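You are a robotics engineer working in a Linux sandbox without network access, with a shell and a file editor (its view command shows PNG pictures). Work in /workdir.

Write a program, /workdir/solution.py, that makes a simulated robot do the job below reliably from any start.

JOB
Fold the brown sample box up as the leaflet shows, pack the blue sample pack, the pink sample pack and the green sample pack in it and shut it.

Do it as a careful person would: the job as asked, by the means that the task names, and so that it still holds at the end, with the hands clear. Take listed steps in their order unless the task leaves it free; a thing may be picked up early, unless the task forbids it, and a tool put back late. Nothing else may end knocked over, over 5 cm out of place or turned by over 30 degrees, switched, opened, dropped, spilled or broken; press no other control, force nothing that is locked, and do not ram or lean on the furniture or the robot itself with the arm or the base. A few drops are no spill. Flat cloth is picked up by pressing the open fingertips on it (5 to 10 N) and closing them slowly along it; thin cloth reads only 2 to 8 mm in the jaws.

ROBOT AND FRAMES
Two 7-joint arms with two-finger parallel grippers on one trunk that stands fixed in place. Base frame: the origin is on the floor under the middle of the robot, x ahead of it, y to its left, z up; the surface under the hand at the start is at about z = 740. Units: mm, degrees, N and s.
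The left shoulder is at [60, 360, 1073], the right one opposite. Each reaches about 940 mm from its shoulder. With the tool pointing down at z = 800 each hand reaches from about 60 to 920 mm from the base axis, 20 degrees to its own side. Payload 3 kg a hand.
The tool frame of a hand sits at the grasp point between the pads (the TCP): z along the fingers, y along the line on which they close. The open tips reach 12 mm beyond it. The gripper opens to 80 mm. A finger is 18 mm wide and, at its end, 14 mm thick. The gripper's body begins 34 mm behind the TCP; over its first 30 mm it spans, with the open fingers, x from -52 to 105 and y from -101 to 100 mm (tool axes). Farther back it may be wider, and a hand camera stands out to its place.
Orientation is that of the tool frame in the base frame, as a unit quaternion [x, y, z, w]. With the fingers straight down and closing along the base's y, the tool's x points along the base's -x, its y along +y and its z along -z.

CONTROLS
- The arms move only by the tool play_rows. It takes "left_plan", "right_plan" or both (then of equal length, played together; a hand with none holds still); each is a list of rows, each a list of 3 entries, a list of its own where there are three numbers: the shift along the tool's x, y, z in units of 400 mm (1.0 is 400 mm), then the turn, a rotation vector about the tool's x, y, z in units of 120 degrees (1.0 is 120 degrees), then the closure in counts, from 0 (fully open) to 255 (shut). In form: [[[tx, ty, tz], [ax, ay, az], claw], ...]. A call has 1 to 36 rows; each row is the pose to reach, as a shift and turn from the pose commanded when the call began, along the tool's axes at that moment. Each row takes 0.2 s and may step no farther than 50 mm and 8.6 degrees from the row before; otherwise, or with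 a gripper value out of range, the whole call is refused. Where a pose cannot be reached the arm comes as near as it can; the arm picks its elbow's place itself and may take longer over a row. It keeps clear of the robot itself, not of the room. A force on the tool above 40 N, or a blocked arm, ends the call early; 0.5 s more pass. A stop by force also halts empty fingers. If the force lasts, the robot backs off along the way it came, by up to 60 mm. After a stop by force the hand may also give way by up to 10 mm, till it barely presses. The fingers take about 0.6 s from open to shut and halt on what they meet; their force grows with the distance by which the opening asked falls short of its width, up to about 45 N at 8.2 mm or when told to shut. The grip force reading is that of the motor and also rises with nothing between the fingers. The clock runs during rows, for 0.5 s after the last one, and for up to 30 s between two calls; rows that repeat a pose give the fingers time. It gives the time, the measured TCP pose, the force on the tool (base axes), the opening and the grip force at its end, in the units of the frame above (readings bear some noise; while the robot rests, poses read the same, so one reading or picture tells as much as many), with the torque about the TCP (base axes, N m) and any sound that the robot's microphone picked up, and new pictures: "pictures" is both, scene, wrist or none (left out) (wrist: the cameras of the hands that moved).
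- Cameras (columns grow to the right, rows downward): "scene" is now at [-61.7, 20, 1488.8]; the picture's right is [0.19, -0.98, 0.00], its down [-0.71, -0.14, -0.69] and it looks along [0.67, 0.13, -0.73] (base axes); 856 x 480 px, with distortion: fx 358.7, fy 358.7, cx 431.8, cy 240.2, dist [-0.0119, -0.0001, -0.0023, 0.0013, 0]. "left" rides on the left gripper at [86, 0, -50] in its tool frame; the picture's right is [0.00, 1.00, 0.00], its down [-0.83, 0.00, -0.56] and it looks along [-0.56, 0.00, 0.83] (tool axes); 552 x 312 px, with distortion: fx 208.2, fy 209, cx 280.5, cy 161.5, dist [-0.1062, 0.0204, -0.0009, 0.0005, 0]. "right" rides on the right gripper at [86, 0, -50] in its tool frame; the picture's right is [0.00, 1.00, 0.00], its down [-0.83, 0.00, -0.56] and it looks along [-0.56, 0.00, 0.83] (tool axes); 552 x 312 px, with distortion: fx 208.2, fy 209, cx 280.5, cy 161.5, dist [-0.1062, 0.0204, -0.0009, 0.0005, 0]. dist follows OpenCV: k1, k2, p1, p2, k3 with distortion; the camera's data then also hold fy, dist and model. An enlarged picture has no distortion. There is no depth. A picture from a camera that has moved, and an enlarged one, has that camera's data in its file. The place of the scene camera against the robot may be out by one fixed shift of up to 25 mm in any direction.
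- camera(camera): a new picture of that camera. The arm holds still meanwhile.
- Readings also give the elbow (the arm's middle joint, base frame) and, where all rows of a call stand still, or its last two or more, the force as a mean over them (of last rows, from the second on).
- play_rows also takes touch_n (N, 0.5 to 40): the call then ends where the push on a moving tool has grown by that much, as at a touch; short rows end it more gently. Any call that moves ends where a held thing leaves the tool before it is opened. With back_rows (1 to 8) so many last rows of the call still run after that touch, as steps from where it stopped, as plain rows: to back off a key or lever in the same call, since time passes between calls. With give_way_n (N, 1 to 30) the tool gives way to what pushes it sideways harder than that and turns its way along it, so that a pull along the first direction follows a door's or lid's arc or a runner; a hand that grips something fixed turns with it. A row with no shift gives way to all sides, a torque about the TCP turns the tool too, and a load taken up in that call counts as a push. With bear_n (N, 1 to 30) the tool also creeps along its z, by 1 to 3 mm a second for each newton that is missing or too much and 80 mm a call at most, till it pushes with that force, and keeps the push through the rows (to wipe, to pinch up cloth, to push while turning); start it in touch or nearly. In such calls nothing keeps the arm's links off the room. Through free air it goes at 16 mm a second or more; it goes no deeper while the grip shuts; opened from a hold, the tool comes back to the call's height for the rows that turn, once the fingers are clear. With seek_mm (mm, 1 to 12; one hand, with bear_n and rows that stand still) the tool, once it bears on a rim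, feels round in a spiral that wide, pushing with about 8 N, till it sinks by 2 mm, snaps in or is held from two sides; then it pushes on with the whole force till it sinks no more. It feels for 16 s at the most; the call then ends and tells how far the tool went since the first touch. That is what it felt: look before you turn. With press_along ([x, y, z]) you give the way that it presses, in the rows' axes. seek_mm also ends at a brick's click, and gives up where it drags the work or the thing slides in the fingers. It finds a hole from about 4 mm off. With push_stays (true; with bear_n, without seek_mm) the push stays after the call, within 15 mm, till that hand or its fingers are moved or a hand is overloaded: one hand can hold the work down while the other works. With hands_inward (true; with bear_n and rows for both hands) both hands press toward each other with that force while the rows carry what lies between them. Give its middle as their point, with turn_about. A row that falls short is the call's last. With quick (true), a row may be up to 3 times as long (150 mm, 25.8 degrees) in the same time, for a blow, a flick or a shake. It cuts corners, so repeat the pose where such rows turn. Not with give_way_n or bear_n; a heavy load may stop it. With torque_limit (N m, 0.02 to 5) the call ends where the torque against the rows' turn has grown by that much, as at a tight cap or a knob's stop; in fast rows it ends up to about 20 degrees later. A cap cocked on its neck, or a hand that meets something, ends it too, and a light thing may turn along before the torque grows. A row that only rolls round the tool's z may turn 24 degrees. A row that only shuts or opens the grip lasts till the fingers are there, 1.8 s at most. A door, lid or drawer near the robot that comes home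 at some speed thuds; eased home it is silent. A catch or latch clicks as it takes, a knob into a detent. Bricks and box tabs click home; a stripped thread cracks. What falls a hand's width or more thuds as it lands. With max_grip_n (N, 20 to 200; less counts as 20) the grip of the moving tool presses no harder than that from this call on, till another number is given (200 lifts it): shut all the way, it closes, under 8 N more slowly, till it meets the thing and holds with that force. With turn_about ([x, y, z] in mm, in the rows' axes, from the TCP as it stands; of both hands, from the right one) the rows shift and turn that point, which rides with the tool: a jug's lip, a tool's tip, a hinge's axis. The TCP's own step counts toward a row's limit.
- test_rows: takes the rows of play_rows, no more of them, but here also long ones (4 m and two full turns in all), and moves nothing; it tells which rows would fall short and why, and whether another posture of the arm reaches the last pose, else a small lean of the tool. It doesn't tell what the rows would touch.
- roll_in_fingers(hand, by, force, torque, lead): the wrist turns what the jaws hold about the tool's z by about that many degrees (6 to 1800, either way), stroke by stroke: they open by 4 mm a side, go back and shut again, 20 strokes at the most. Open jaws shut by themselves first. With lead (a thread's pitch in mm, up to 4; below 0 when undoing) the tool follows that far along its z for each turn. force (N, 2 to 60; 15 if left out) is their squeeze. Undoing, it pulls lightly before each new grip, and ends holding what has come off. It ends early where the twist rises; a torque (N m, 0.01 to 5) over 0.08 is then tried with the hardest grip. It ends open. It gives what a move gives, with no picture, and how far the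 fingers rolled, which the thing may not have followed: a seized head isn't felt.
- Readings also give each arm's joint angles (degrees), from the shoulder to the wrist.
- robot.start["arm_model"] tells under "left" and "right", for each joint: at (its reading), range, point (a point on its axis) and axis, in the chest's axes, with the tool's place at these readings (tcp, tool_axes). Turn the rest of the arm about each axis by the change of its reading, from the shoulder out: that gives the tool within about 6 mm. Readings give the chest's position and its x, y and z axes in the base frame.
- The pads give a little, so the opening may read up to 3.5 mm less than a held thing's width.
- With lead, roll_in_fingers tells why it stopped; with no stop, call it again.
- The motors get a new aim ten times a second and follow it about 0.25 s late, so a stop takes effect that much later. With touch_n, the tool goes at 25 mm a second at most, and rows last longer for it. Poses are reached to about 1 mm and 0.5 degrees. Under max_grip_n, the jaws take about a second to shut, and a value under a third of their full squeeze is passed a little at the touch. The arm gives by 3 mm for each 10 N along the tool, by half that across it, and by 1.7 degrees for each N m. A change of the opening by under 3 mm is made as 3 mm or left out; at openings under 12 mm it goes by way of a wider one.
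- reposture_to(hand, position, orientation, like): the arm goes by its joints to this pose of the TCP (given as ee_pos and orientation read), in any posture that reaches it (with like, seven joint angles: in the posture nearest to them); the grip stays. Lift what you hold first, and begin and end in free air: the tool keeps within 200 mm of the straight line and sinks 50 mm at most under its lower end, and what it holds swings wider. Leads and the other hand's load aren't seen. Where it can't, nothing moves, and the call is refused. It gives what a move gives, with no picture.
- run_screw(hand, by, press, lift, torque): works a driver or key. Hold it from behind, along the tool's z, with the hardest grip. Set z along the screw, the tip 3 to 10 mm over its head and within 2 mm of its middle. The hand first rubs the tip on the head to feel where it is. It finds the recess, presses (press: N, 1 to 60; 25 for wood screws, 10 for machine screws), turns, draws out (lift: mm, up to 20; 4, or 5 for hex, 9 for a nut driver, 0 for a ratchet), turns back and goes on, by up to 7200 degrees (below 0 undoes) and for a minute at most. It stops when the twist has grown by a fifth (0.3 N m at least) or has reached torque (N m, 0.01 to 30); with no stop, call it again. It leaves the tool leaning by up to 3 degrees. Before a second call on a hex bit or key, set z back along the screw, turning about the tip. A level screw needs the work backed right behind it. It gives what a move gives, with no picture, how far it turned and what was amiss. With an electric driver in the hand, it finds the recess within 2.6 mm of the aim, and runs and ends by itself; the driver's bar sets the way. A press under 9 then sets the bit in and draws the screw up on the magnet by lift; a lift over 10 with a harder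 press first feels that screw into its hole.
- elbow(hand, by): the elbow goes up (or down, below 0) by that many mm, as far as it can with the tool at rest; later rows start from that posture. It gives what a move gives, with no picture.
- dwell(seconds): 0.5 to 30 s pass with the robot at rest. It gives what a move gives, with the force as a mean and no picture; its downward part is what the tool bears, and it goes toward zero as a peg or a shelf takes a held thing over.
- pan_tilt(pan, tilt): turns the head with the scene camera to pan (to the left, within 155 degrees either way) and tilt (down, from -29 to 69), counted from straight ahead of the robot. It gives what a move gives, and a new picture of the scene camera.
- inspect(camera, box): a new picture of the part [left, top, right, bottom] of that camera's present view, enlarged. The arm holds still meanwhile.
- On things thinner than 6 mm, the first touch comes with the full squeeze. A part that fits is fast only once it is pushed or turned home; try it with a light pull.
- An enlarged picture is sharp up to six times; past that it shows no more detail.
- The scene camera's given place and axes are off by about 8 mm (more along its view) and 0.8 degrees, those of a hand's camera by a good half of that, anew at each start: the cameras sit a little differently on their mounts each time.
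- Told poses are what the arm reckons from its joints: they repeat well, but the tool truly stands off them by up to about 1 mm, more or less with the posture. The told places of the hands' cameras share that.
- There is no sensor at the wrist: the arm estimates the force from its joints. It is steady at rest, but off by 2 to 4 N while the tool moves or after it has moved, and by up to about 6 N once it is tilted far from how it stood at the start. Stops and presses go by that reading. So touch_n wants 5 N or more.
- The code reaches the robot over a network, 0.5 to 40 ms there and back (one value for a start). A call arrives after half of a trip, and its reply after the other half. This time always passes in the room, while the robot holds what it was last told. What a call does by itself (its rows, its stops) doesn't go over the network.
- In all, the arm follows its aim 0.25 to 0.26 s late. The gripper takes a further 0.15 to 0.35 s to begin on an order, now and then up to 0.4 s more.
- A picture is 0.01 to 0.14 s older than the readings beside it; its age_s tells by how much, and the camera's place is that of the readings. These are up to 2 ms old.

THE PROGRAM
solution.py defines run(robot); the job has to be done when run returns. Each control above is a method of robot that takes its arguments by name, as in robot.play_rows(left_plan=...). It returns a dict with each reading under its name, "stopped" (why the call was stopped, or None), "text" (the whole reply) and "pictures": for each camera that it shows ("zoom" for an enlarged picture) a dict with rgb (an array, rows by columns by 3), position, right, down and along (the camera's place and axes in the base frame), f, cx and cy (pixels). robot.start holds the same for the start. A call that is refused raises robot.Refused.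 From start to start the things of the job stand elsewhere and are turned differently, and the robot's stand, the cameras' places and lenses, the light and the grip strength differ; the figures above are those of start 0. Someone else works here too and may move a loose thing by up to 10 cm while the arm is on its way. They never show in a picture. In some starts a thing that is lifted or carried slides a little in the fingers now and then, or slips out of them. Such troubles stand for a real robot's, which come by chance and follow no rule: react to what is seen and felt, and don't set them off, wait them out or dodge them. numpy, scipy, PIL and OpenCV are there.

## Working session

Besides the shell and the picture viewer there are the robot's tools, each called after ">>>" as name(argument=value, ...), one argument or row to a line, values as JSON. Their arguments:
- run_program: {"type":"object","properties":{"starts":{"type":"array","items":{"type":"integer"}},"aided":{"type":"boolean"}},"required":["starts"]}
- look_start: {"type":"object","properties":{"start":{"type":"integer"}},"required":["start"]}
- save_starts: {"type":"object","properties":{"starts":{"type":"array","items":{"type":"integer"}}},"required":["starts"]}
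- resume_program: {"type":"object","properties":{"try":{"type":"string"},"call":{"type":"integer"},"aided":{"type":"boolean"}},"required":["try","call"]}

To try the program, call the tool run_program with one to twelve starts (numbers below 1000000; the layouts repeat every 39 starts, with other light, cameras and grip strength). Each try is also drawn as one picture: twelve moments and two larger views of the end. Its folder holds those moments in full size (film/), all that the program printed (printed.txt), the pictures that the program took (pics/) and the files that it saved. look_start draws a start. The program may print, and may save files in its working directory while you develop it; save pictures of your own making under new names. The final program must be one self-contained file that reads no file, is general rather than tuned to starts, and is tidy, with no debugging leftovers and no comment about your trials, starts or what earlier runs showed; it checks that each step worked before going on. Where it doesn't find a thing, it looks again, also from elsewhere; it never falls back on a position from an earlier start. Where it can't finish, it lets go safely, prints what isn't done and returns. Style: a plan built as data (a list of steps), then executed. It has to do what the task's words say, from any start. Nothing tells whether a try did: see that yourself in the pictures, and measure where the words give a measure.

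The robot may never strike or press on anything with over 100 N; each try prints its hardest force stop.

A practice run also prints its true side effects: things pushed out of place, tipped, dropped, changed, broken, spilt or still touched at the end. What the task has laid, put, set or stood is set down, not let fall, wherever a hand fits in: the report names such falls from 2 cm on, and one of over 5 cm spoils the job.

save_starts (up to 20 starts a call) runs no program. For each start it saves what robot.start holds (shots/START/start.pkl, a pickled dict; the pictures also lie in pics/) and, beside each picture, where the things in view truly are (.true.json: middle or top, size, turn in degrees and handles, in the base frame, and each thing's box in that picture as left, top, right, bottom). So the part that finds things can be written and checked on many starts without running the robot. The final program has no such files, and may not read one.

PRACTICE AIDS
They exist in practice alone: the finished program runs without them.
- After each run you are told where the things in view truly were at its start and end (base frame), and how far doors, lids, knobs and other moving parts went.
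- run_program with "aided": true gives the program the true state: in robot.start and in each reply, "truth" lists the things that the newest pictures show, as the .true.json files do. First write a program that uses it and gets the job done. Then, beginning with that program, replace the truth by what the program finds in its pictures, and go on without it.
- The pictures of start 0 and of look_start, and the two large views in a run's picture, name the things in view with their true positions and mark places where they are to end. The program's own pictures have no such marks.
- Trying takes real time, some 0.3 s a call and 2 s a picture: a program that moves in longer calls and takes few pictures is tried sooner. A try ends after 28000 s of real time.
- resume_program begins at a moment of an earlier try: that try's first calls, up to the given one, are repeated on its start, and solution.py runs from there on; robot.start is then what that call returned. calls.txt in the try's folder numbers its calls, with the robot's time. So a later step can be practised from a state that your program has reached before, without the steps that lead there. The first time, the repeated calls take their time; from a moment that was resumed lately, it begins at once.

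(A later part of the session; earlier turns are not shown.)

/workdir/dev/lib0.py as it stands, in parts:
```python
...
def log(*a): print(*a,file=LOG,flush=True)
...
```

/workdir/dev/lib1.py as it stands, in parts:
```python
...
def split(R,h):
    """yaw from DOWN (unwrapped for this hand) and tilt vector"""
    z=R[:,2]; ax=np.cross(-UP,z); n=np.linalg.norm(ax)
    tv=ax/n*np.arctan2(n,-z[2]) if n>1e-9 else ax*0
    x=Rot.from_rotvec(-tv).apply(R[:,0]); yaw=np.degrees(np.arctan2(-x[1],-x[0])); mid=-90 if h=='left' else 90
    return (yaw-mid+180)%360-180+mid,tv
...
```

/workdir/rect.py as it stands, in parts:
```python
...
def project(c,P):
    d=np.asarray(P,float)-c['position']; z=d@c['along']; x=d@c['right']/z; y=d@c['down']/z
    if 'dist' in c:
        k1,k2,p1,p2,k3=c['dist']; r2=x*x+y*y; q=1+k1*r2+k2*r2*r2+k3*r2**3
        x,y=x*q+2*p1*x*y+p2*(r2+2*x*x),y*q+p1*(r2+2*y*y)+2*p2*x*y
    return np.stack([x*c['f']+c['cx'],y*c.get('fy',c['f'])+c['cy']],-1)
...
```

```bash
cd /workdir; for e in 11 13 16 17 18 23 24 27 29 31; do echo "#### e$e"; cat dev/e$e.py; done
```

```text
#### e11
def run(robot):
    g=Rig(robot); B=truebox(g); st(g,B)
    park(g,'left','right',reset=True)
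    crease(g,'left','right',(91.5,-20),(1,0),48.1,(-35,20),(0,-1),142,cuts=(130,))
    crease(g,'right','left',(-91.5,20),(-1,0),48.1,(35,-20),(0,1),142,cuts=(130,),lean=FAR)
    park(g,'left','right'); st(g,B,'end')
    view(g,truebox(g))
#### e13
def run(robot):
    g=Rig(robot); g.cam('scene'); B=truebox(g); st(g,B)
    ears(g,'left','right',-1,(0,190),cuts=1)
    ears(g,'right','left',1,(0,-160))
    park(g,'left','right'); g.cam('scene'); st(g,B,'end')
    view(g,truebox(g))
#### e16
def run(robot):
    g=Rig(robot); g.cam('scene'); B=truebox(g); st(g,B)
    F=Flap(B,(0,-81.6),(0,-1),102.1,(1,0),12); U=B.R@A(0,-1,0); L=F.L; H=hold(g,B,'right',(0,35),(-1,0),(0,1),0)
    travel(g,{'right':H(6),'left':F.pose(L+6,4)},high=850)
    base={h:g.force(h) for h in ('left','right')}
    g.move({'right':[H(-7)],'left':[F.pose(L+6,-2.3)]},step=4)
    bear(g,{'left':(-UP,2),'right':(-UP,22)},base); st(g,B,'down')
    g.go('left',g.cmd['left'][0]-U*9,step=2)
    bear(g,{'left':(-U,7)},base,k=1.8); st(g,B,'in','L')
    p,R=g.cmd['left']; d=(g.pose('left')[0]-p)@U; rows=[]
    for a in range(2,67,2):
        q=F.pt(a,L-d-min(a/10,1.5))-F.pt(0,L-d); rows.append((p+U*q[0]+UP*q[1],R,0))
        if a in (20,40,66): g.move({'left':rows}); rows=[]; st(g,B,f'a{a}','L')
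    g.go('left',g.cmd['left'][0]+U*75+UP*5,step=15); st(g,B,'off','L')
    g.move({'right':[H(80)]}); X=-45; G=35
    J=lambda pt,tau,at,gap=G:jaw(B,X,pt,tau,gap,at)
    travel(g,{'right':sidegrip(B,1,50,30,tilt=15),'left':J((-195,32),0,'Ao')},high=870)
    g.move({'right':[sidegrip(B,1,50,0,tilt=15)]}); g.move({'right':[sidegrip(B,1,50,0,-3,tilt=15)]}); st(g,B,'pinch')
    def go(tag,rows): g.move({'left':rows},step=8); st(g,B,tag,'L')
    go('raise',[J(chain(a,0,47)-A(0,12),0,'Ao') for a in (30,40,50,60)])
    go('up',[J(chain(a,b,37),t,'Ao') for a,b,t in ((68,3,5),(78,5,10),(91,7,20))])
    go('over',[J(chain(92,b,37),20,'Ao') for b in (12,17,22)])
    go('over2',[J(chain(92,b,38),20,'Ao') for b in (27,33)])
    go('flat',[J(chain(91,b,25),20,'Ai') for b in (38,43,47)]); view(g,B,(0,-70,40),60)
    go('down',[J((-83.5,z),t,'Bi') for z,t in ((34,16),(30,11))])
    go('down',[J((-83.5,z),t,'Bi') for z,t in ((25,5),(20,0))]); view(g,B,(0,-70,40),60)
    go('pinch1',[J((-83.5,17),0,'Bi',22)]*3)
    go('pinch2',[J((-78.2,15),0,'mid',0)]*5); view(g,B,(0,-70,40),60)
    go('open',[J((-78.2,15),0,'mid',40)]*4)
    g.move({'left':[J((-78.2,80),0,'mid',40)]}); st(g,B,'away','L'); view(g,B,(0,-70,40),60)
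#### e17
def run(robot):
    g=Rig(robot); g.cam('scene'); B=truebox(g); st(g,B); X=-45
    g.gap['left']=35; g.gap['right']=0
    J=lambda pt,tau,at,gap:jaw(B,X,pt,tau,gap,at)
    def go(tag,rows): g.move({'left':rows},step=4); st(g,B,tag,'L')
    go('pinch1',[J((-83.5,17),0,'Bi',22)]*3)
    go('pinch2',[J((-77.5,15),0,'mid',13)]*4)
    g.move({'right':[(*g.cmd['right'],30)]*3+[(g.cmd['right'][0]+A(0,-40,70),g.cmd['right'][1],30)]}); st(g,B,'rel')
    for z in (9,6,4,2,0):
        go(f'z{z}',[J((-77.8,z),0,'mid',13)])
    go('shut',[J((-77.8,0),0,'mid',0)]*3); view(g,B,(0,-70,40),60)
    go('open',[J((-78.2,4),0,'mid',40)]*4)
    g.move({'left':[J((-78.2,80),0,'mid',40)]}); st(g,B,'away','L'); view(g,B,(0,-70,40),60)
#### e18
def run(robot):
    g=Rig(robot); g.cam('scene'); B=truebox(g); st(g,B); X=-10
    g.gap['left']=40; g.gap['right']=30
    park(g,'right')
    J=lambda pt,tau,at,gap:jaw(B,X,pt,tau,gap,at)
    def go(tag,rows): g.move({'left':rows},step=4); st(g,B,tag,'L')
    go('over',[J((-78,60),0,'mid',0)]*2)
    for z in (50,46,43,40,38,36):
        go(f'z{z}',[J((-78,z),0,'mid',0)]); log({k:g.truth[k]['now'] for k in('wall top','inner wall','left side','front wall')},g.truth['inner wall']['centre'],g.truth['inner wall']['pivot'])
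    log(g.r.keys(),g.r['text'][-600:])
    go('off',[J((-78,70),0,'mid',0)]); park(g,'left'); g.cam('scene'); st(g,B); view(g,B,(60,-78,30),40); view(g,B,(-60,-78,30),40)
#### e23
def run(robot):
    g=Rig(robot); home(g); log(g.r['text']); g.cam('scene'); B=truebox(g); st(g,B)
    H=hold(g,B,'left',(0,-55),(0,-1),(0,-1),10)
    travel(g,{'left':H(6),'right':earpush(B,-1,80,off=8)},high=850); base={'left':g.force('left')}
    g.move({'left':[H(-7)]},step=4); bear(g,{'left':(-UP,20)},base)
    g.move({'right':[earpush(B,-1,e) for e in range(80,166,5)]}); st(g,B,'top','R')
    g.move({'right':[earpush(B,-1,e) for e in range(160,69,-10)]}); st(g,B,'back','R')
    park(g,'left','right'); g.cam('scene'); st(g,B,'ears')
    crease(g,'left','right',(87,188),(1,0),39.5,(-45,265),(0,-1),130,pre=7)
    crease(g,'right','left',(-87,250),(-1,0),39.5,(35,170),(0,1),130,lean=FAR,pre=7)
    park(g,'left','right')
    crease(g,'right','left',(0,282.6),(0,1),39.4,(0,170),(1,0),172,rho=0,hlean=(0,-1),hdeg=12,lean=((40,90),(0,15)),pre=7)
    park(g,'left','right'); g.cam('scene'); st(g,B,'end')
    view(g,truebox(g),(0,110,20),120)
#### e24
def run(robot):
    g=Rig(robot); home(g); g.cam('scene'); B=truebox(g); st(g,B)
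    travel(g,{'left':yz(B,0,(-78.2,28),0,30,-1)},high=850)
    g.move({'left':[yz(B,0,(-78.2,28),0,0,-1)]}); st(g,B,'pinch')
    B=Box((570,-40),180)
    g.move({'left':[yz(B,0,(-78.2,28),0,0,-1)]},step=20); st(g,B,'moved')
    g.move({'left':[yz(B,0,(-78.2,28),0,30,-1)]*3+[yz(B,0,(-78.2,90),0,30,-1)]}); st(g,B,'rel')
    park(g,'left'); g.cam('scene'); st(g,B)
    crease(g,'right','left',(0,282.6),(0,1),39.4,(0,170),(1,0),172,rho=0,hlean=(0,-1),hdeg=12,lean=((40,90),(0,15)),pre=7)
    park(g,'left','right'); g.cam('scene'); B=truebox(g); st(g,B,'flap')
    c=g.truth['lid flap']['now']
    fl=lambda a,r:lidpt(a,0,153)+r*D2(a+c)
    travel(g,{'left':yz(B,0,(-78.2,28),0,30,-1),'right':yz(B,0,fl(0,24),0,30,-1)},high=850)
    g.move({'left':[yz(B,0,(-78.2,28),0,0,-1)],'right':[yz(B,0,fl(0,24),0,0,-1)]}); st(g,B,'pinch')
    for top in (15,30,45):
        g.move({'right':[yz(B,0,fl(a,24),-a*.7,0,-1) for a in np.linspace(top-15,top,4)[1:]]},step=15); g.cam('scene'); st(g,B,f'a{top}')
    g.move({'right':[yz(B,0,fl(a,24),-a*.7,0,-1) for a in (40,30,22)]},step=15)
    g.move({'right':[yz(B,0,fl(22,24),-15,30,-1)]*3+[yz(B,0,fl(22,80),-15,30,-1)]}); g.cam('scene'); st(g,B,'rel'); view(g,B,(0,110,20),120)
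#### e27
def run(robot):
    g=Rig(robot); home(g); g.cam('scene'); B=truebox(g); st(g,B)
    recrease(g,'left','right',(87,188),(1,0),39.5,(-45,265),(0,-1),60,160)
    recrease(g,'right','left',(-87,250),(-1,0),39.5,(35,170),(0,1),60,156,lean=FAR)
    park(g,'left','right'); g.cam('scene'); st(g,B)
    crease(g,'right','left',(0,282.6),(0,1),39.4,(0,170),(1,0),172,rho=0,hlean=(0,-1),hdeg=12,lean=((40,90),(0,15)),pre=7)
    park(g,'left','right'); g.cam('scene'); B=truebox(g); st(g,B,'flap')
    G=lambda t,gap=0,up=0:yz(B,0,A(-81.6,0)+(rot((0,0,1),t)@A(3.4,28+up,0))[:2],-t,gap,-1)
    travel(g,{'left':G(0,30),'right':poke(B,0,(310,16),40)},high=850)
    g.move({'left':[G(0)]}); g.move({'left':[G(9,0,1)]}); st(g,B,'tilt')
    g.move({'right':[poke(B,0,(262,16),40)]},step=10); st(g,B,'under')
    g.move({'left':[G(0)]}); st(g,B,'level')
    P=lambda a,b,tau,s=130,off=T/2:poke(B,0,lidpt(a,b,s,off),tau)
    g.move({'right':[P(a,0,40,135) for a in np.linspace(8,95,15)]},step=20); g.take(g.robot.dwell(seconds=3)); view(g,B,(0,60,90),120); st(g,B,'up')
    g.move({'right':[P(a,0,40,135) for a in np.linspace(90,30,6)]+[poke(B,0,(330,110),40)]},step=30)
    g.move({'left':[G(0,30)]*3+[G(0,30,60)]})
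    home(g); g.cam('scene'); st(g,B,'rest'); view(g,B,(0,60,90),120)
    W=lambda dz:poke(B,0,(-83,51+dz),-30,0,1,-.6)
    travel(g,{'left':W(8),'right':P(25,0,40,135)},high=900); base={'left':g.force('left')}
    g.move({'left':[W(-2)]},step=3); bear(g,{'left':(-UP,10)},base); g.cam('scene'); st(g,B,'hold')
    g.move({'right':[P(a,0,40,130) for a in np.linspace(40,90,6)]},step=30)
    for b0,b1 in ((0,35),(35,65),(65,75),(75,85),(85,91)):
        r=g.move({'right':[P(90,b,np.interp(b,(0,90),(45,15)),120) for b in np.linspace(b0,b1,5)[1:]]},step=15,touch_n=20); st(g,B,f'b{b1}')
        if b1 in (65,75,91) or r['stopped']: view(g,B,(0,0,50),80)
        if r['stopped']: break
    g.take(g.robot.dwell(seconds=5))
    g.move({'right':[P(90,b,15,120) for b in np.linspace(b1-3,30,8)]},step=15); home(g); g.cam('scene'); st(g,B,'let go'); view(g,B,(0,0,50),80)
#### e29
def run(robot):
    g=Rig(robot); home(g); g.cam('scene'); B=truebox(g); st(g,B)
    crease(g,'right','left',(0,282.6),(0,1),39.4,(0,170),(1,0),104,rho=0,hlean=(0,-1),hdeg=12,lean=((40,90),(0,15)),pre=7,wait=.5)
    park(g,'left','right'); g.cam('scene'); B=truebox(g); st(g,B,'flap')
    G=lambda t,gap=0,up=0:yz(B,0,A(-81.6,0)+(rot((0,0,1),t)@A(3.4,28+up,0))[:2],-t,gap,-1)
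    travel(g,{'left':G(0,30),'right':poke(B,0,(335,16),40)},high=850)
    g.move({'left':[G(0)]}); g.move({'left':[G(10,0,1)]}); st(g,B,'tilt')
    g.move({'right':[poke(B,0,(262,16),40)]},step=10); st(g,B,'under')
    g.move({'left':[G(0)]}); st(g,B,'level')
    P=lambda a,b,tau,s=130,off=T/2:poke(B,0,lidpt(a,b,s,off),tau)
    g.move({'right':[P(a,0,40,135) for a in np.linspace(8,95,15)]},step=20); g.take(g.robot.dwell(seconds=3)); view(g,B,(0,60,90),120); st(g,B,'up')
    g.move({'right':[P(a,0,40,135) for a in np.linspace(90,30,6)]+[poke(B,0,(350,110),40)]},step=30)
    g.move({'left':[G(0,30)]*3+[G(0,30,60)]})
    home(g); g.cam('scene'); st(g,B,'rest'); view(g,B,(0,60,90),120)
#### e31
def straddle(B,b,gap=60,cam=1):
    p2=A(82.6,39); o=lidpt(90,b,0,T/2)-p2; d=D2(90+b)
    q=-o@d+np.sqrt((o@d)**2-o@o+gap**2); ch=(o+q*d)/gap
    return yz(B,0,p2+ch*gap/2,np.degrees(np.arctan2(ch[1],-ch[0])),gap,cam)
def run(robot):
    g=Rig(robot); home(g); g.cam('scene'); B=truebox(g); st(g,B); CAM=-1
    P=lambda a,b,tau,s=130,off=T/2:poke(B,0,lidpt(a,b,s,off),tau,0,-1,1 if a+b<180-tau else -1)
    W=lambda dz:poke(B,0,(-83,51+dz),-40,0,1,-.6)
    travel(g,{'left':W(8),'right':P(20,0,40,135)},high=960); base={'left':g.force('left')}
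    g.move({'left':[W(-2)]},step=3); bear(g,{'left':(-UP,10)},base); st(g,B,'hold')
    g.move({'right':[P(a,0,40,130) for a in np.linspace(30,90,7)]+[P(90,b,45,s) for b,s in ((10,120),(20,110),(30,100),(45,85))]},step=25); st(g,B,'b45')
    g.move({'right':[yz(B,0,lidpt(90,45,75,T/2),45,0,CAM)]}); st(g,B,'rolled'); log(g.r['right_joint angles'])
    g.move({'right':[yz(B,0,lidpt(90,48,s,T/2),42,60,CAM) for s in (70,60,50,40,30,22)]+[straddle(B,50,cam=CAM)]},step=10); st(g,B,'straddle')
    Fl=lambda b,c,off=T/2:poke(B,0,flappt(90,b,c,23,off),-20,0,1,-1)
    g.move({'left':[W(10),poke(B,0,(-130,75),-40,0,1,-1),poke(B,0,(-130,190),-20,0,1,-1)]}); st(g,B,'left off')
    g.move({'left':[Fl(50,55,20),Fl(50,62)]},step=20); st(g,B,'on flap'); view(g,B,(0,0,70),90)
    for b,c in ((55,75),(62,88),(68,99),(74,100),(79,99)):
        g.move({'left':[Fl(b,c)],'right':[straddle(B,b,cam=CAM)]},step=6); st(g,B,f'{b} {c}')
    view(g,B,(0,0,70),90)
    g.move({'left':[poke(B,0,(-120,90),-20,0,1,-1)]}); st(g,B,'left off')
    for b in (85,90,95,100):
        g.move({'right':[straddle(B,b,cam=CAM)]},step=4); st(g,B,f'b{b}','R')
    home(g,'left'); g.take(robot.dwell(seconds=5))
    for up in (8,20,80):
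        p,R,_=straddle(B,92,cam=CAM); g.go('right',p-R[:,2]*up,R,step=8); g.cam('scene'); st(g,B,f'up{up}','R')
    home(g)
    for i in range(3):
        g.cam('scene'); log({k:g.truth[k]['now'] for k in ('lid','back wall','lid flap')}); g.take(robot.dwell(seconds=20))
    view(g,B,(0,0,50),80)
```

```bash
cd /workdir; cat arm.py; cat dump.py; cat mont.py; cat rect.py; ls runs | tail -3; ls runs/$(ls runs | tail -1); ls shots/0 shots/0/pics
```

```text
import numpy as np,pickle
from scipy.spatial.transform import Rotation as Rot
from scipy.optimize import least_squares
np.set_printoptions(precision=1,suppress=True,linewidth=200)
M=pickle.load(open('shots/10/start.pkl','rb'))['arm_model']; CH=np.array([0,0,1073.])
def fk(h,q):
    m=M[h]; R=np.eye(3); t=CH.copy(); pts=[];axs=[]
    for i in range(7):
        a=np.array(m['axis'][i]); p=np.array(m['point'][i]); pts.append(R@p+t); axs.append(R@a)
        Ri=Rot.from_rotvec(a*np.radians(q[i]-m['at'][i])).as_matrix(); t=t+R@(p-Ri@p); R=R@Ri
    return R@m['tcp']+t,R@np.array(m['tool_axes']).T,np.array(pts),np.array(axs)
def swivel(h,q):
    p,R,P,X=fk(h,q); d=P[4]-P[0]; d/=np.linalg.norm(d); e=P[3]-P[0]; e-=d*(e@d)
    up=np.array([0,0,1.])-d*d[2]; up/=np.linalg.norm(up); out=np.cross(up,d)*(1 if h=='left' else -1)
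    return np.degrees(np.arctan2(e@out,e@up))
def ik(h,p,R,sw,q0):
    def f(q):
        a,b,_,_=fk(h,q); return np.r_[a-p,Rot.from_matrix(b@R.T).as_rotvec()*200,(swivel(h,q)-sw)*.3]
    lo,hi=np.array(M[h]['range']).T
    r=least_squares(f,np.clip(q0,lo+1,hi-1),bounds=(lo,hi)); return r.x,np.linalg.norm(r.fun[:6])
def track(h,q,p,R,n=25):
    q=np.array(q,float); p0,R0,_,_=fk(h,q); rv=Rot.from_matrix(R@R0.T).as_rotvec()
    for k in list(np.arange(1,n+1)/n)+[1]*3:
        a,b,P,X=fk(h,q); J=np.vstack([np.cross(X,a-P).T,X.T*200])
        e=np.r_[p0+(p-p0)*k-a,Rot.from_matrix(Rot.from_rotvec(rv*k).as_matrix()@R0@b.T).as_rotvec()*200]
        q+=np.degrees(J.T@np.linalg.solve(J@J.T+25*np.eye(6),e))
    return q
if __name__=='__main__':
    D=np.diag([-1.,1,-1]); Z=lambda a:Rot.from_euler('z',a,degrees=True).as_matrix()
    print(fk('right',[133.1,-58.6,-102.0,115.8,-65.0,67.5,-119.7])[0],swivel('right',[133.1,-58.6,-102.0,115.8,-65.0,67.5,-119.7]),swivel('right',[54.4,-46.0,-76.8,152.5,-56.2,57.4,-37.8]))
    print(track('right',[54.4,-46.0,-76.8,152.5,-56.2,57.4,-37.8],np.array([600,-150,900.]),Z(180)@D))
    for sw in (25,35,45,55):
        q,e=ik('right',np.array([470,-500,930.]),Z(90)@D,sw,[-100,45,90,150,-50,55,-60]); print(sw,q,e)
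        for p,y in (((600,-100,755),180),((780,-100,755),180),((400,-100,755),0),((550,-330,755),90),((550,100,755),90)):
            q2=track('right',q,np.array(p,float),Z(y)@D); print('    ',p,q2,round(swivel('right',q2)),fk('right',q2)[2][3])
import json,sys,glob,pickle
for s in range(0,39):
    th={}
    for f in glob.glob(f'shots/{s}/pics/*.true.json'):
        for t in json.load(open(f))['things']: th[t['name']]=t
    if not th: continue
    print(s, ' | '.join(f"{n}: {t.get('centre',t.get('top'))} {t.get('size')} {t.get('yaw')}" for n,t in th.items() if 'moves' not in t))
import cv2,numpy as np,glob,sys,os
# usage: mont.py run pattern cols [scale] [first last]
run=sorted(glob.glob('runs/*'))[-1] if sys.argv[1]=='-' else glob.glob(f'runs/{int(sys.argv[1]):03d}*')[0]
fs=sorted(glob.glob(f'{run}/{sys.argv[2]}')); cols=int(sys.argv[3]); sc=float(sys.argv[4]) if len(sys.argv)>4 else 1
if len(sys.argv)>5: fs=[fs[i] for i in eval(sys.argv[5])]
ims=[]
for f in fs:
    im=cv2.imread(f); im=cv2.resize(im,None,fx=sc,fy=sc,interpolation=cv2.INTER_AREA)
    if not os.environ.get('RAW'): im=cv2.convertScaleAbs(im,alpha=min(2,115/im.mean()) if im.mean()<115 else 1)
    cv2.putText(im,os.path.basename(f)[:-4],(3,14),0,.5,(0,255,255),1); ims.append(im)
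H=max(i.shape[0] for i in ims);W=max(i.shape[1] for i in ims)
rows=(len(ims)+cols-1)//cols; o=np.zeros((rows*H,cols*W,3),'u1')
for k,i in enumerate(ims): o[k//cols*H:k//cols*H+i.shape[0],k%cols*W:k%cols*W+i.shape[1]]=i
cv2.imwrite('m.png',o); print(run,len(fs),o.shape)
import pickle,cv2,numpy as np,sys
def project(c,P):
    d=np.asarray(P,float)-c['position']; z=d@c['along']; x=d@c['right']/z; y=d@c['down']/z
    if 'dist' in c:
        k1,k2,p1,p2,k3=c['dist']; r2=x*x+y*y; q=1+k1*r2+k2*r2*r2+k3*r2**3
        x,y=x*q+2*p1*x*y+p2*(r2+2*x*x),y*q+p1*(r2+2*y*y)+2*p2*x*y
    return np.stack([x*c['f']+c['cx'],y*c.get('fy',c['f'])+c['cy']],-1)
ims=[]
for s in range(39):
    c=pickle.load(open(f'shots/{s}/start.pkl','rb'))['pictures']['scene']
    Y,X=np.meshgrid(np.arange(550,-850,-4.),np.arange(1100,250,-4.))
    uv=project(c,np.stack([X,Y,X*0+740],-1)).astype('f4')
    o=cv2.remap(c['rgb'][...,::-1].copy(),uv[...,0],uv[...,1],cv2.INTER_LINEAR)
    o=cv2.convertScaleAbs(o,alpha=120/o.mean())
    for x in (500,700,900): cv2.line(o,(0,(1100-x)//4),(12,(1100-x)//4),(0,0,255),1)
    cv2.line(o,(550//4,0),(550//4,400),(255,255,0),1)
    cv2.putText(o,str(s),(3,14),0,.5,(0,255,255),2); ims.append(o)
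ims.append(ims[0]*0)
cv2.imwrite('m.png',np.vstack([np.hstack(ims[i:i+5]) for i in range(0,40,5)]))
050_start30
051_start30
052_start30
calls.txt
film
film.png
log.txt
pics
printed.txt
solution.py
shots/0:
pics
start.pkl

shots/0/pics:
000_left.json
000_left.png
000_left.true.json
000_right.json
000_right.png
000_right.true.json
000_scene.json
000_scene.png
000_scene.true.json
```

```bash
cd /workdir; cat shots/0/pics/000_scene.true.json | python3 -c "
import json,sys
d=json.load(sys.stdin)
for t in d['things']: print(t)
print([k for k in d if k!='things'])
" | cut -c1-330; python3 rect.py
```

```text
{'name': 'brown sample box', 'centre': [584.0, -14.0, 741.0], 'size': [183.0, 163.0, 3.0], 'yaw': 164.0, 'tilt': 0, 'foot_top_z': [740.0, 743.0], 'box': [442, 222, 522, 288]}
{'name': 'blue sample pack', 'centre': [631.0, 333.0, 749.0], 'size': [104.0, 40.0, 18.0], 'yaw': -32.0, 'tilt': 0, 'foot_top_z': [740.0, 758.0], 'box': [347, 208, 383, 236]}
{'name': 'brown sample box inside', 'top': [584.0, -16.0, 743.0], 'size': [156.0, 126.0], 'yaw': 164.0}
{'name': 'pink sample pack', 'centre': [495.0, 218.0, 749.0], 'size': [104.0, 40.0, 18.0], 'yaw': 74.0, 'tilt': 0, 'foot_top_z': [740.0, 758.0], 'box': [371, 250, 412, 277]}
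{'name': 'green sample pack', 'centre': [853.0, 239.0, 749.0], 'size': [104.0, 40.0, 18.0], 'yaw': -73.0, 'tilt': 0, 'foot_top_z': [740.0, 758.0], 'box': [397, 173, 429, 186]}
{'name': 'brown sample box back wall', 'centre': [555.0, -116.0, 741.0], 'moves': 'turns', 'axis': [-0.96, 0.28, 0.0], 'pivot': [561.0, -93.0, 741.0], 'now': -0.0, 'shut_open': [90.0, 0.0], 'box': [501, 239, 539, 296]}
{'name': 'brown sample box left back ear', 'centre': [666.0, -147.0, 741.0], 'handles': [[651.0, -164.0, 741.0]], 'moves': 'turns', 'axis': [-0.96, 0.28, 0.0], 'pivot': [674.0, -122.0, 741.0], 'now': 0.0, 'shut_open': [90.0, 0.0], 'box': [521, 228, 544, 245]}
{'name': 'brown sample box lid', 'centre': [527.0, -212.0, 741.0], 'moves': 'turns', 'axis': [-0.96, 0.28, 0.0], 'pivot': [548.0, -139.0, 741.0], 'now': -0.0, 'shut_open': [90.0, 0.0], 'box': [520, 246, 596, 318]}
{'name': 'brown sample box left lid wing', 'centre': [627.0, -245.0, 741.0], 'handles': [[637.0, -259.0, 741.0]], 'moves': 'turns', 'axis': [-0.28, -0.96, 0.0], 'pivot': [610.0, -237.0, 741.0], 'now': 0.0, 'shut_open': [90.0, 0.0], 'box': [541, 243, 593, 264]}
{'name': 'brown sample box left side', 'centre': [695.0, -46.0, 741.0], 'moves': 'turns', 'axis': [-0.28, -0.96, 0.0], 'pivot': [672.0, -40.0, 741.0], 'now': 0.0, 'shut_open': [90.0, 0.0], 'box': [470, 212, 525, 239]}
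{'name': 'brown sample box right back ear', 'centre': [444.0, -83.0, 741.0], 'handles': [[442.0, -104.0, 741.0]], 'moves': 'turns', 'axis': [-0.96, 0.28, 0.0], 'pivot': [451.0, -57.0, 741.0], 'now': 0.0, 'shut_open': [90.0, 0.0], 'box': [494, 288, 521, 307]}
{'name': 'brown sample box right lid wing', 'centre': [425.0, -186.0, 741.0], 'handles': [[409.0, -193.0, 741.0]], 'moves': 'turns', 'axis': [0.28, 0.96, 0.0], 'pivot': [443.0, -188.0, 741.0], 'now': 0.0, 'shut_open': [90.0, 0.0], 'box': [522, 295, 580, 328]}
{'name': 'brown sample box lid flap', 'centre': [500.0, -305.0, 741.0], 'handles': [[497.0, -316.0, 741.0]], 'moves': 'turns', 'axis': [-0.96, 0.28, 0.0], 'pivot': [506.0, -286.0, 741.0], 'now': 0.0, 'shut_open': [90.0, 0.0], 'box': [584, 267, 611, 319]}
{'name': 'brown sample box right side', 'centre': [473.0, 18.0, 741.0], 'moves': 'turns', 'axis': [0.28, 0.96, 0.0], 'pivot': [496.0, 11.0, 741.0], 'now': -0.0, 'shut_open': [90.0, 0.0], 'box': [434, 265, 500, 302]}
{'name': 'brown sample box right front ear', 'centre': [503.0, 121.0, 741.0], 'handles': [[513.0, 142.0, 741.0]], 'moves': 'turns', 'axis': [0.96, -0.28, 0.0], 'pivot': [494.0, 93.0, 741.0], 'now': -0.0, 'shut_open': [90.0, 0.0], 'box': [417, 259, 442, 278]}
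{'name': 'brown sample box inner wall', 'centre': [628.0, 140.0, 741.0], 'handles': [[633.0, 155.0, 741.0]], 'moves': 'turns', 'axis': [0.96, -0.28, 0.0], 'pivot': [622.0, 117.0, 741.0], 'now': 0.0, 'shut_open': [90.0, 0.0], 'box': [409, 212, 451, 257]}
['time_s']
```

View /workdir/m.png

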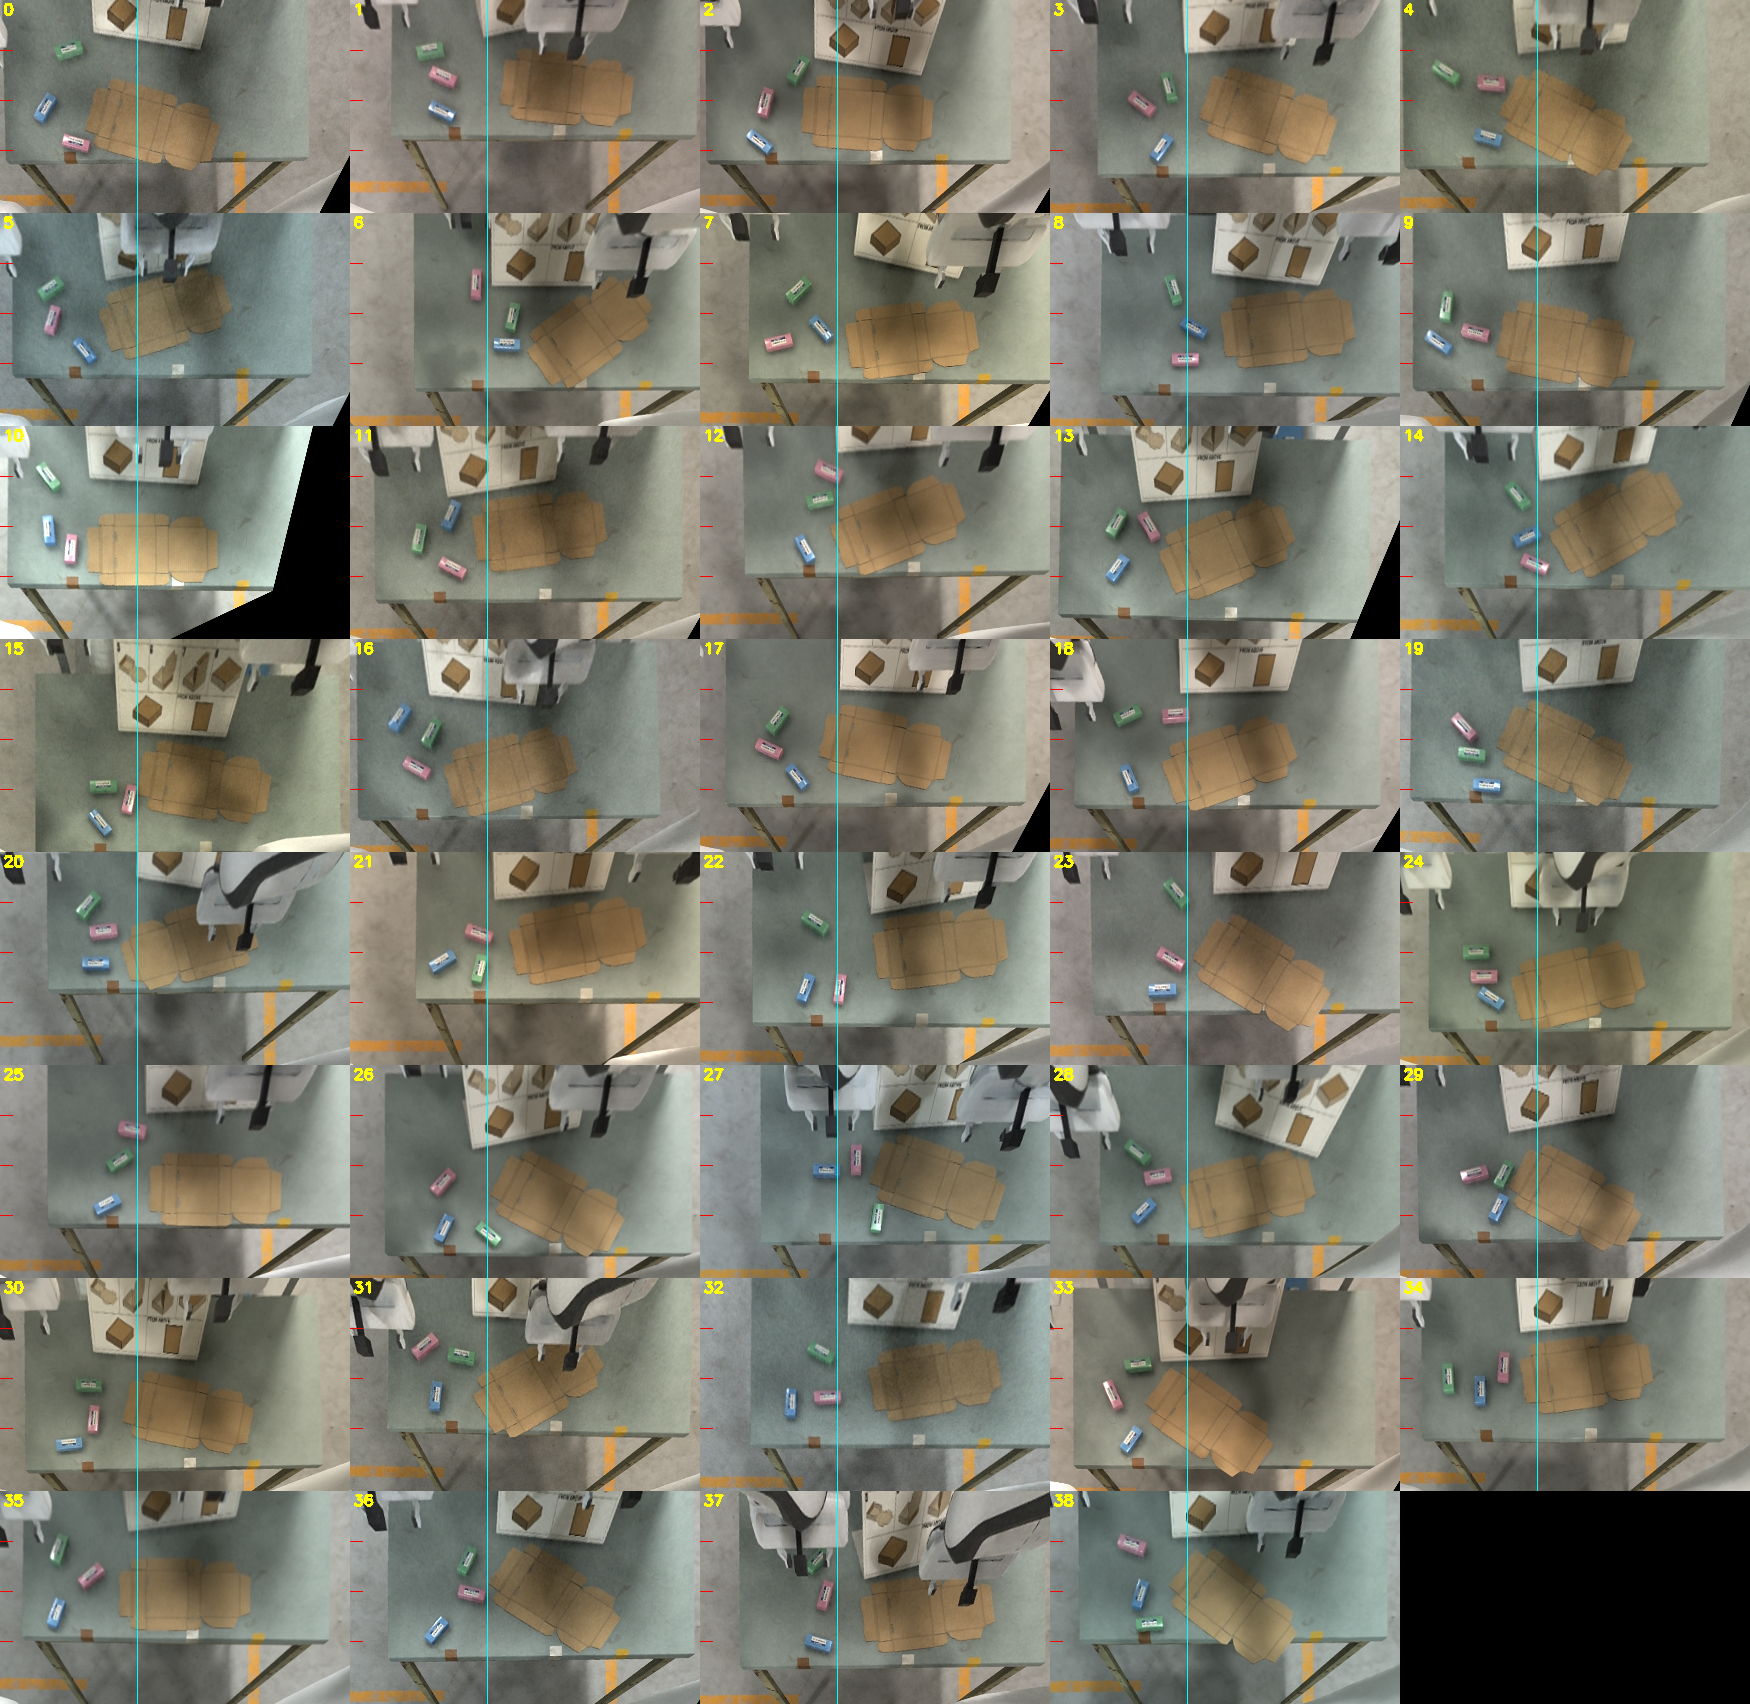

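```bash
cd /workdir; cat > stats.py <<'E'
import pickle,cv2,json,glob,numpy as np
exec(open('rect.py').read().split('ims=[]')[0])
for s in range(39):
    c=pickle.load(open(f'shots/{s}/start.pkl','rb'))['pictures']['scene']
    th={}
    for f in glob.glob(f'shots/{s}/pics/*.true.json'):
        for t in json.load(open(f))['things']: th[t['name']]=t
    Y,X=np.meshgrid(np.arange(700,-1000,-2.),np.arange(1200,150,-2.))
    uv=project(c,np.stack([X,Y,X*0+740],-1)).astype('f4')
    o=cv2.GaussianBlur(cv2.remap(c['rgb'].astype('f4'),uv[...,0],uv[...,1],cv2.INTER_LINEAR),(0,0),1.5)+1
    lg=np.log(o); gr=lg[...,1]-lg[...,0]
    b=th['brown sample box']; 
    ref=np.median(gr[(abs(X-b['centre'][0]-80)<120)&(abs(Y-b['centre'][1]-280)<100)])
    fl=np.median(gr[(X<230)&(abs(Y)<300)])
    m=(gr>(ref+fl)/2).astype('u1'); m=cv2.morphologyEx(m,cv2.MORPH_OPEN,np.ones((5,5)))
    n,lab,stt,_=cv2.connectedComponentsWithStats(m); k=1+stt[1:,4].argmax(); m=lab==k
    cols=m.sum(0)>60; e=np.median([X[:,0][m[:,j]].min() for j in np.where(cols)[0]])
    rows=(X[:,0]>e+30)&(X[:,0]<e+300); l=np.median([Y[0][m[i]].max() for i in np.where(rows)[0]]); r=np.median([Y[0][m[i]].min() for i in np.where(rows)[0]])
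    ps=''
    for n in('blue','pink','green'):
        t=th.get(n+' sample pack')
        if t: p=np.array(t['centre']); ps+=f" {n[0]}({p[0]:.0f},{p[1]:.0f},{t['yaw']:.0f}) L{np.hypot(p[0]-60,p[1]-360):.0f} R{np.hypot(p[0]-60,p[1]+360):.0f}"
    print(s,f"e{e:.0f} l{l:.0f} r{r:.0f} box({b['centre'][0]:.0f},{b['centre'][1]:.0f},{b['yaw']%360:.0f})",ps, np.round(c['position']).astype(int), c['rgb'].shape[:2], round(c['f']))
E
python3 stats.py
```

```text
0 e529 l534 r-678 box(584,-14,164)  b(631,333,-32) L572 R898 p(495,218,74) L458 R723 g(853,239,-73) L802 R994 [ -62   20 1489] (480, 856) 359
1 e546 l388 r-54 box(727,-223,174)  b(622,192,-117) L587 R788 p(755,189,67) L716 R886 g(857,241,100) L806 R998 [ -56   -3 1495] (480, 856) 342
2 e448 l526 r-692 box(622,-62,176)  b(504,286,-129) L450 R784 p(654,262,-16) L602 R860 g(781,136,-33) L755 R875 [ -60   16 1490] (480, 856) 343
3 e398 l362 r-878 box(628,-247,162)  b(483,98,145) L498 R623 p(651,172,-127) L620 R795 g(713,68,-165) L715 R781 [ -63   -3 1485] (480, 856) 319
4 e434 l538 r-684 box(626,-77,152)  b(537,165,73) L515 R709 p(747,150,-96) L718 R856 g(786,324,57) L727 R997 [ -58    5 1491] (480, 856) 322
5 e446 l500 r-692 box(666,-48,197)  b(526,204,-142) L491 R732 p(645,331,164) L586 R905 g(768,338,123) L708 R994 [ -65   25 1485] (480, 856) 320
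6 e390 l294 r-176 box(572,-347,216)  b(552,-69,87) L653 R572 p(788,49,177) L792 R835 g(659,-92,168) L750 R656 [ -63  -26 1490] (480, 856) 350
7 e424 l356 r-860 box(592,-219,187)  b(627,65,-139) L639 R709 p(573,228,-76) L530 R780 g(776,153,135) L745 R881 [ -62    8 1487] (480, 856) 394
8 e372 l350 r-874 box(636,-311,187)  b(631,-17,-118) L684 R666 p(511,15,-89) L568 R587 g(779,63,17) L778 R834 [ -64  -22 1486] (480, 856) 359
9 e396 l500 r-748 box(560,-22,169)  b(555,391,-125) L496 R899 p(591,249,-105) L542 R808 g(691,360,-7) L631 R957 [ -67   29 1485] (480, 856) 310
10 e454 l520 r-588 box(577,4,181)  b(639,333,-175) L580 R903 p(569,249,-6) L521 R794 g(843,336,37) L783 R1048 [ -65   48 1497] (480, 856) 378
11 e398 l450 r-774 box(646,-124,187)  b(704,147,156) L678 R820 p(503,144,62) L493 R671 g(616,270,169) L563 R840 [ -63   14 1485] (480, 856) 354
12 e510 l374 r-846 box(650,-188,200)  b(573,111,28) L570 R696 p(867,14,-115) L878 R889 g(760,50,-77) L766 R811 [ -56   -3 1494] (480, 856) 373
13 e326 l516 r-724 box(578,-84,203)  b(512,269,145) L461 R775 p(673,154,31) L647 R800 g(683,275,-28) L629 R890 [ -66   20 1484] (480, 856) 408
14 e456 l372 r-864 box(647,-249,210)  b(610,35,-66) L639 R677 p(507,4,-113) L571 R576 g(763,69,-140) L761 R824 [ -62   -6 1486] (480, 856) 345
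15 e244 l410 r-806 box(516,-193,171)  b(345,145,38) L357 R580 p(436,33,-13) L498 R544 g(485,132,93) L482 R650 [ -75  -16 1472] (480, 856) 348
16 e386 l520 r-682 box(552,-36,195)  b(769,324,145) L710 R985 p(573,260,-120) L523 R805 g(710,202,154) L669 R859 [ -65    1 1482] (480, 856) 317
17 e434 l450 r-748 box(671,-124,168)  b(536,157,-141) L517 R703 p(648,268,-115) L595 R860 g(759,234,143) L710 R917 [ -60   15 1490] (480, 856) 391
18 e426 l454 r-766 box(587,-94,199)  b(536,229,-158) L494 R757 p(783,51,95) L786 R832 g(785,237,-65) L735 R939 [ -59    8 1490] (480, 856) 403
19 e444 l510 r-730 box(643,-33,156)  b(485,199,-94) L454 R702 p(698,289,44) L642 R910 g(598,258,84) L548 R819 [ -62    8 1487] (480, 856) 349
20 e540 l360 r45 box(722,-265,15)  b(628,158,-91) L603 R769 p(749,128,-83) L727 R844 g(847,184,140) L806 R957 [ -57  -13 1494] (480, 856) 381
21 e504 l288 r-958 box(701,-260,191)  b(624,190,121) L589 R788 p(729,50,-110) L737 R785 g(594,48,-13) L618 R672 [ -60  -13 1489] (480, 856) 329
22 e404 l342 r-886 box(670,-311,187)  b(515,137,160) L507 R674 p(513,7,173) L574 R583 g(762,104,57) L747 R841 [ -61   -7 1487] (480, 856) 350
23 e460 l384 r-896 box(606,-230,148)  b(509,83,91) L528 R631 p(620,51,-121) L640 R695 g(854,30,40) L860 R885 [ -58  -10 1492] (480, 856) 322
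24 e392 l438 r-772 box(545,-80,193)  b(500,193,56) L471 R707 p(588,221,-90) L546 R785 g(683,252,-89) L632 R873 [ -64    3 1483] (480, 856) 356
25 e456 l360 r-864 box(572,-233,179)  b(505,115,118) L508 R651 p(792,19,-101) L808 R824 g(674,67,-56) L680 R748 [ -62  -12 1486] (480, 856) 322
26 e338 l412 r-814 box(556,-213,153)  b(427,166,-25) L415 R641 p(605,169,-42) L577 R760 g(406,-5,-129) L503 R496 [ -69  -11 1478] (480, 856) 337
27 e386 l308 r-910 box(638,-328,161)  b(656,39,-91) L677 R717 p(698,-74,-2) L772 R699 g(474,-155,-8) L661 R462 [ -66   -9 1482] (480, 856) 330
28 e383 l354 r-868 box(566,-166,194)  b(501,170,135) L480 R689 p(638,117,-80) L627 R749 g(730,196,-128) L690 R871 [ -68  -12 1480] (480, 856) 318
29 e400 l478 r-738 box(576,-104,151)  b(503,135,153) L497 R664 p(634,224,104) L590 R819 g(633,111,153) L625 R742 [ -64   -5 1484] (480, 856) 309
30 e332 l450 r-732 box(572,-144,167)  b(436,266,95) L388 R730 p(534,167,-6) L512 R709 g(673,184,-93) L638 R820 [ -63    8 1484] (480, 856) 334
31 e488 l402 r36 box(641,-136,211)  b(607,206,-6) L568 R787 p(796,250,131) L744 R956 g(762,109,80) L746 R844 [ -59   -4 1490] (480, 856) 354
32 e424 l348 r-864 box(687,-308,190)  b(595,185,-2) L563 R764 p(618,44,-87) L641 R689 g(790,69,60) L786 R847 [ -60  -16 1490] (480, 856) 356
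33 e340 l456 r-748 box(549,-33,145)  b(435,219,145) L401 R690 p(607,288,-156) L552 R848 g(726,191,-84) L687 R864 [ -65    5 1482] (480, 856) 383
34 e448 l466 r-744 box(687,-128,188)  b(614,216,0) L572 R799 p(705,126,-3) L686 R808 g(661,338,3) L601 R921 [ -59    1 1490] (480, 856) 359
35 e498 l462 r-762 box(658,-112,180)  b(572,310,-19) L514 R843 p(715,179,132) L680 R848 g(816,301,162) L758 R1004 [ -61   -2 1487] (480, 856) 317
36 e430 l400 r-822 box(698,-204,147)  b(538,200,-40) L504 R736 p(680,63,-105) L687 R751 g(809,81,-26) L799 R869 [ -61    8 1488] (480, 856) 358
37 e390 l394 r-98 box(585,-271,186)  b(468,84,72) L493 R603 p(653,58,-16) L665 R726 g(793,86,-42) L783 R858 [ -65  -20 1484] (480, 856) 368
38 e504 l434 r-792 box(649,-147,142)  b(650,159,-18) L623 R786 p(842,187,-109) L801 R954 g(541,123,-85) L536 R682 [ -59   -8 1490] (480, 856) 314
```

```bash
cd /workdir; ls runs/052*/pics runs/052*/film; python3 mont.py 52 'pics/*zoom.png' 2 0.9
```

```text
runs/052_start30/film:
00_589s.png
01_589s.png
02_590s.png
03_623s.png
04_630s.png
05_631s.png
06_631s.png
07_633s.png
08_637s.png
09_657s.png
10_678s.png
11_698s.png

runs/052_start30/pics:
305_scene.json
305_scene.png
308_scene.json
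308_scene.png
318_zoom.json
318_zoom.png
324_zoom.json
324_zoom.png
334_scene.json
334_scene.png
336_scene.json
336_scene.png
338_scene.json
338_scene.png
341_scene.json
341_scene.png
343_scene.json
343_scene.png
345_scene.json
345_scene.png
347_zoom.json
347_zoom.png
runs/052_start30 3 (862, 1540, 3)
```

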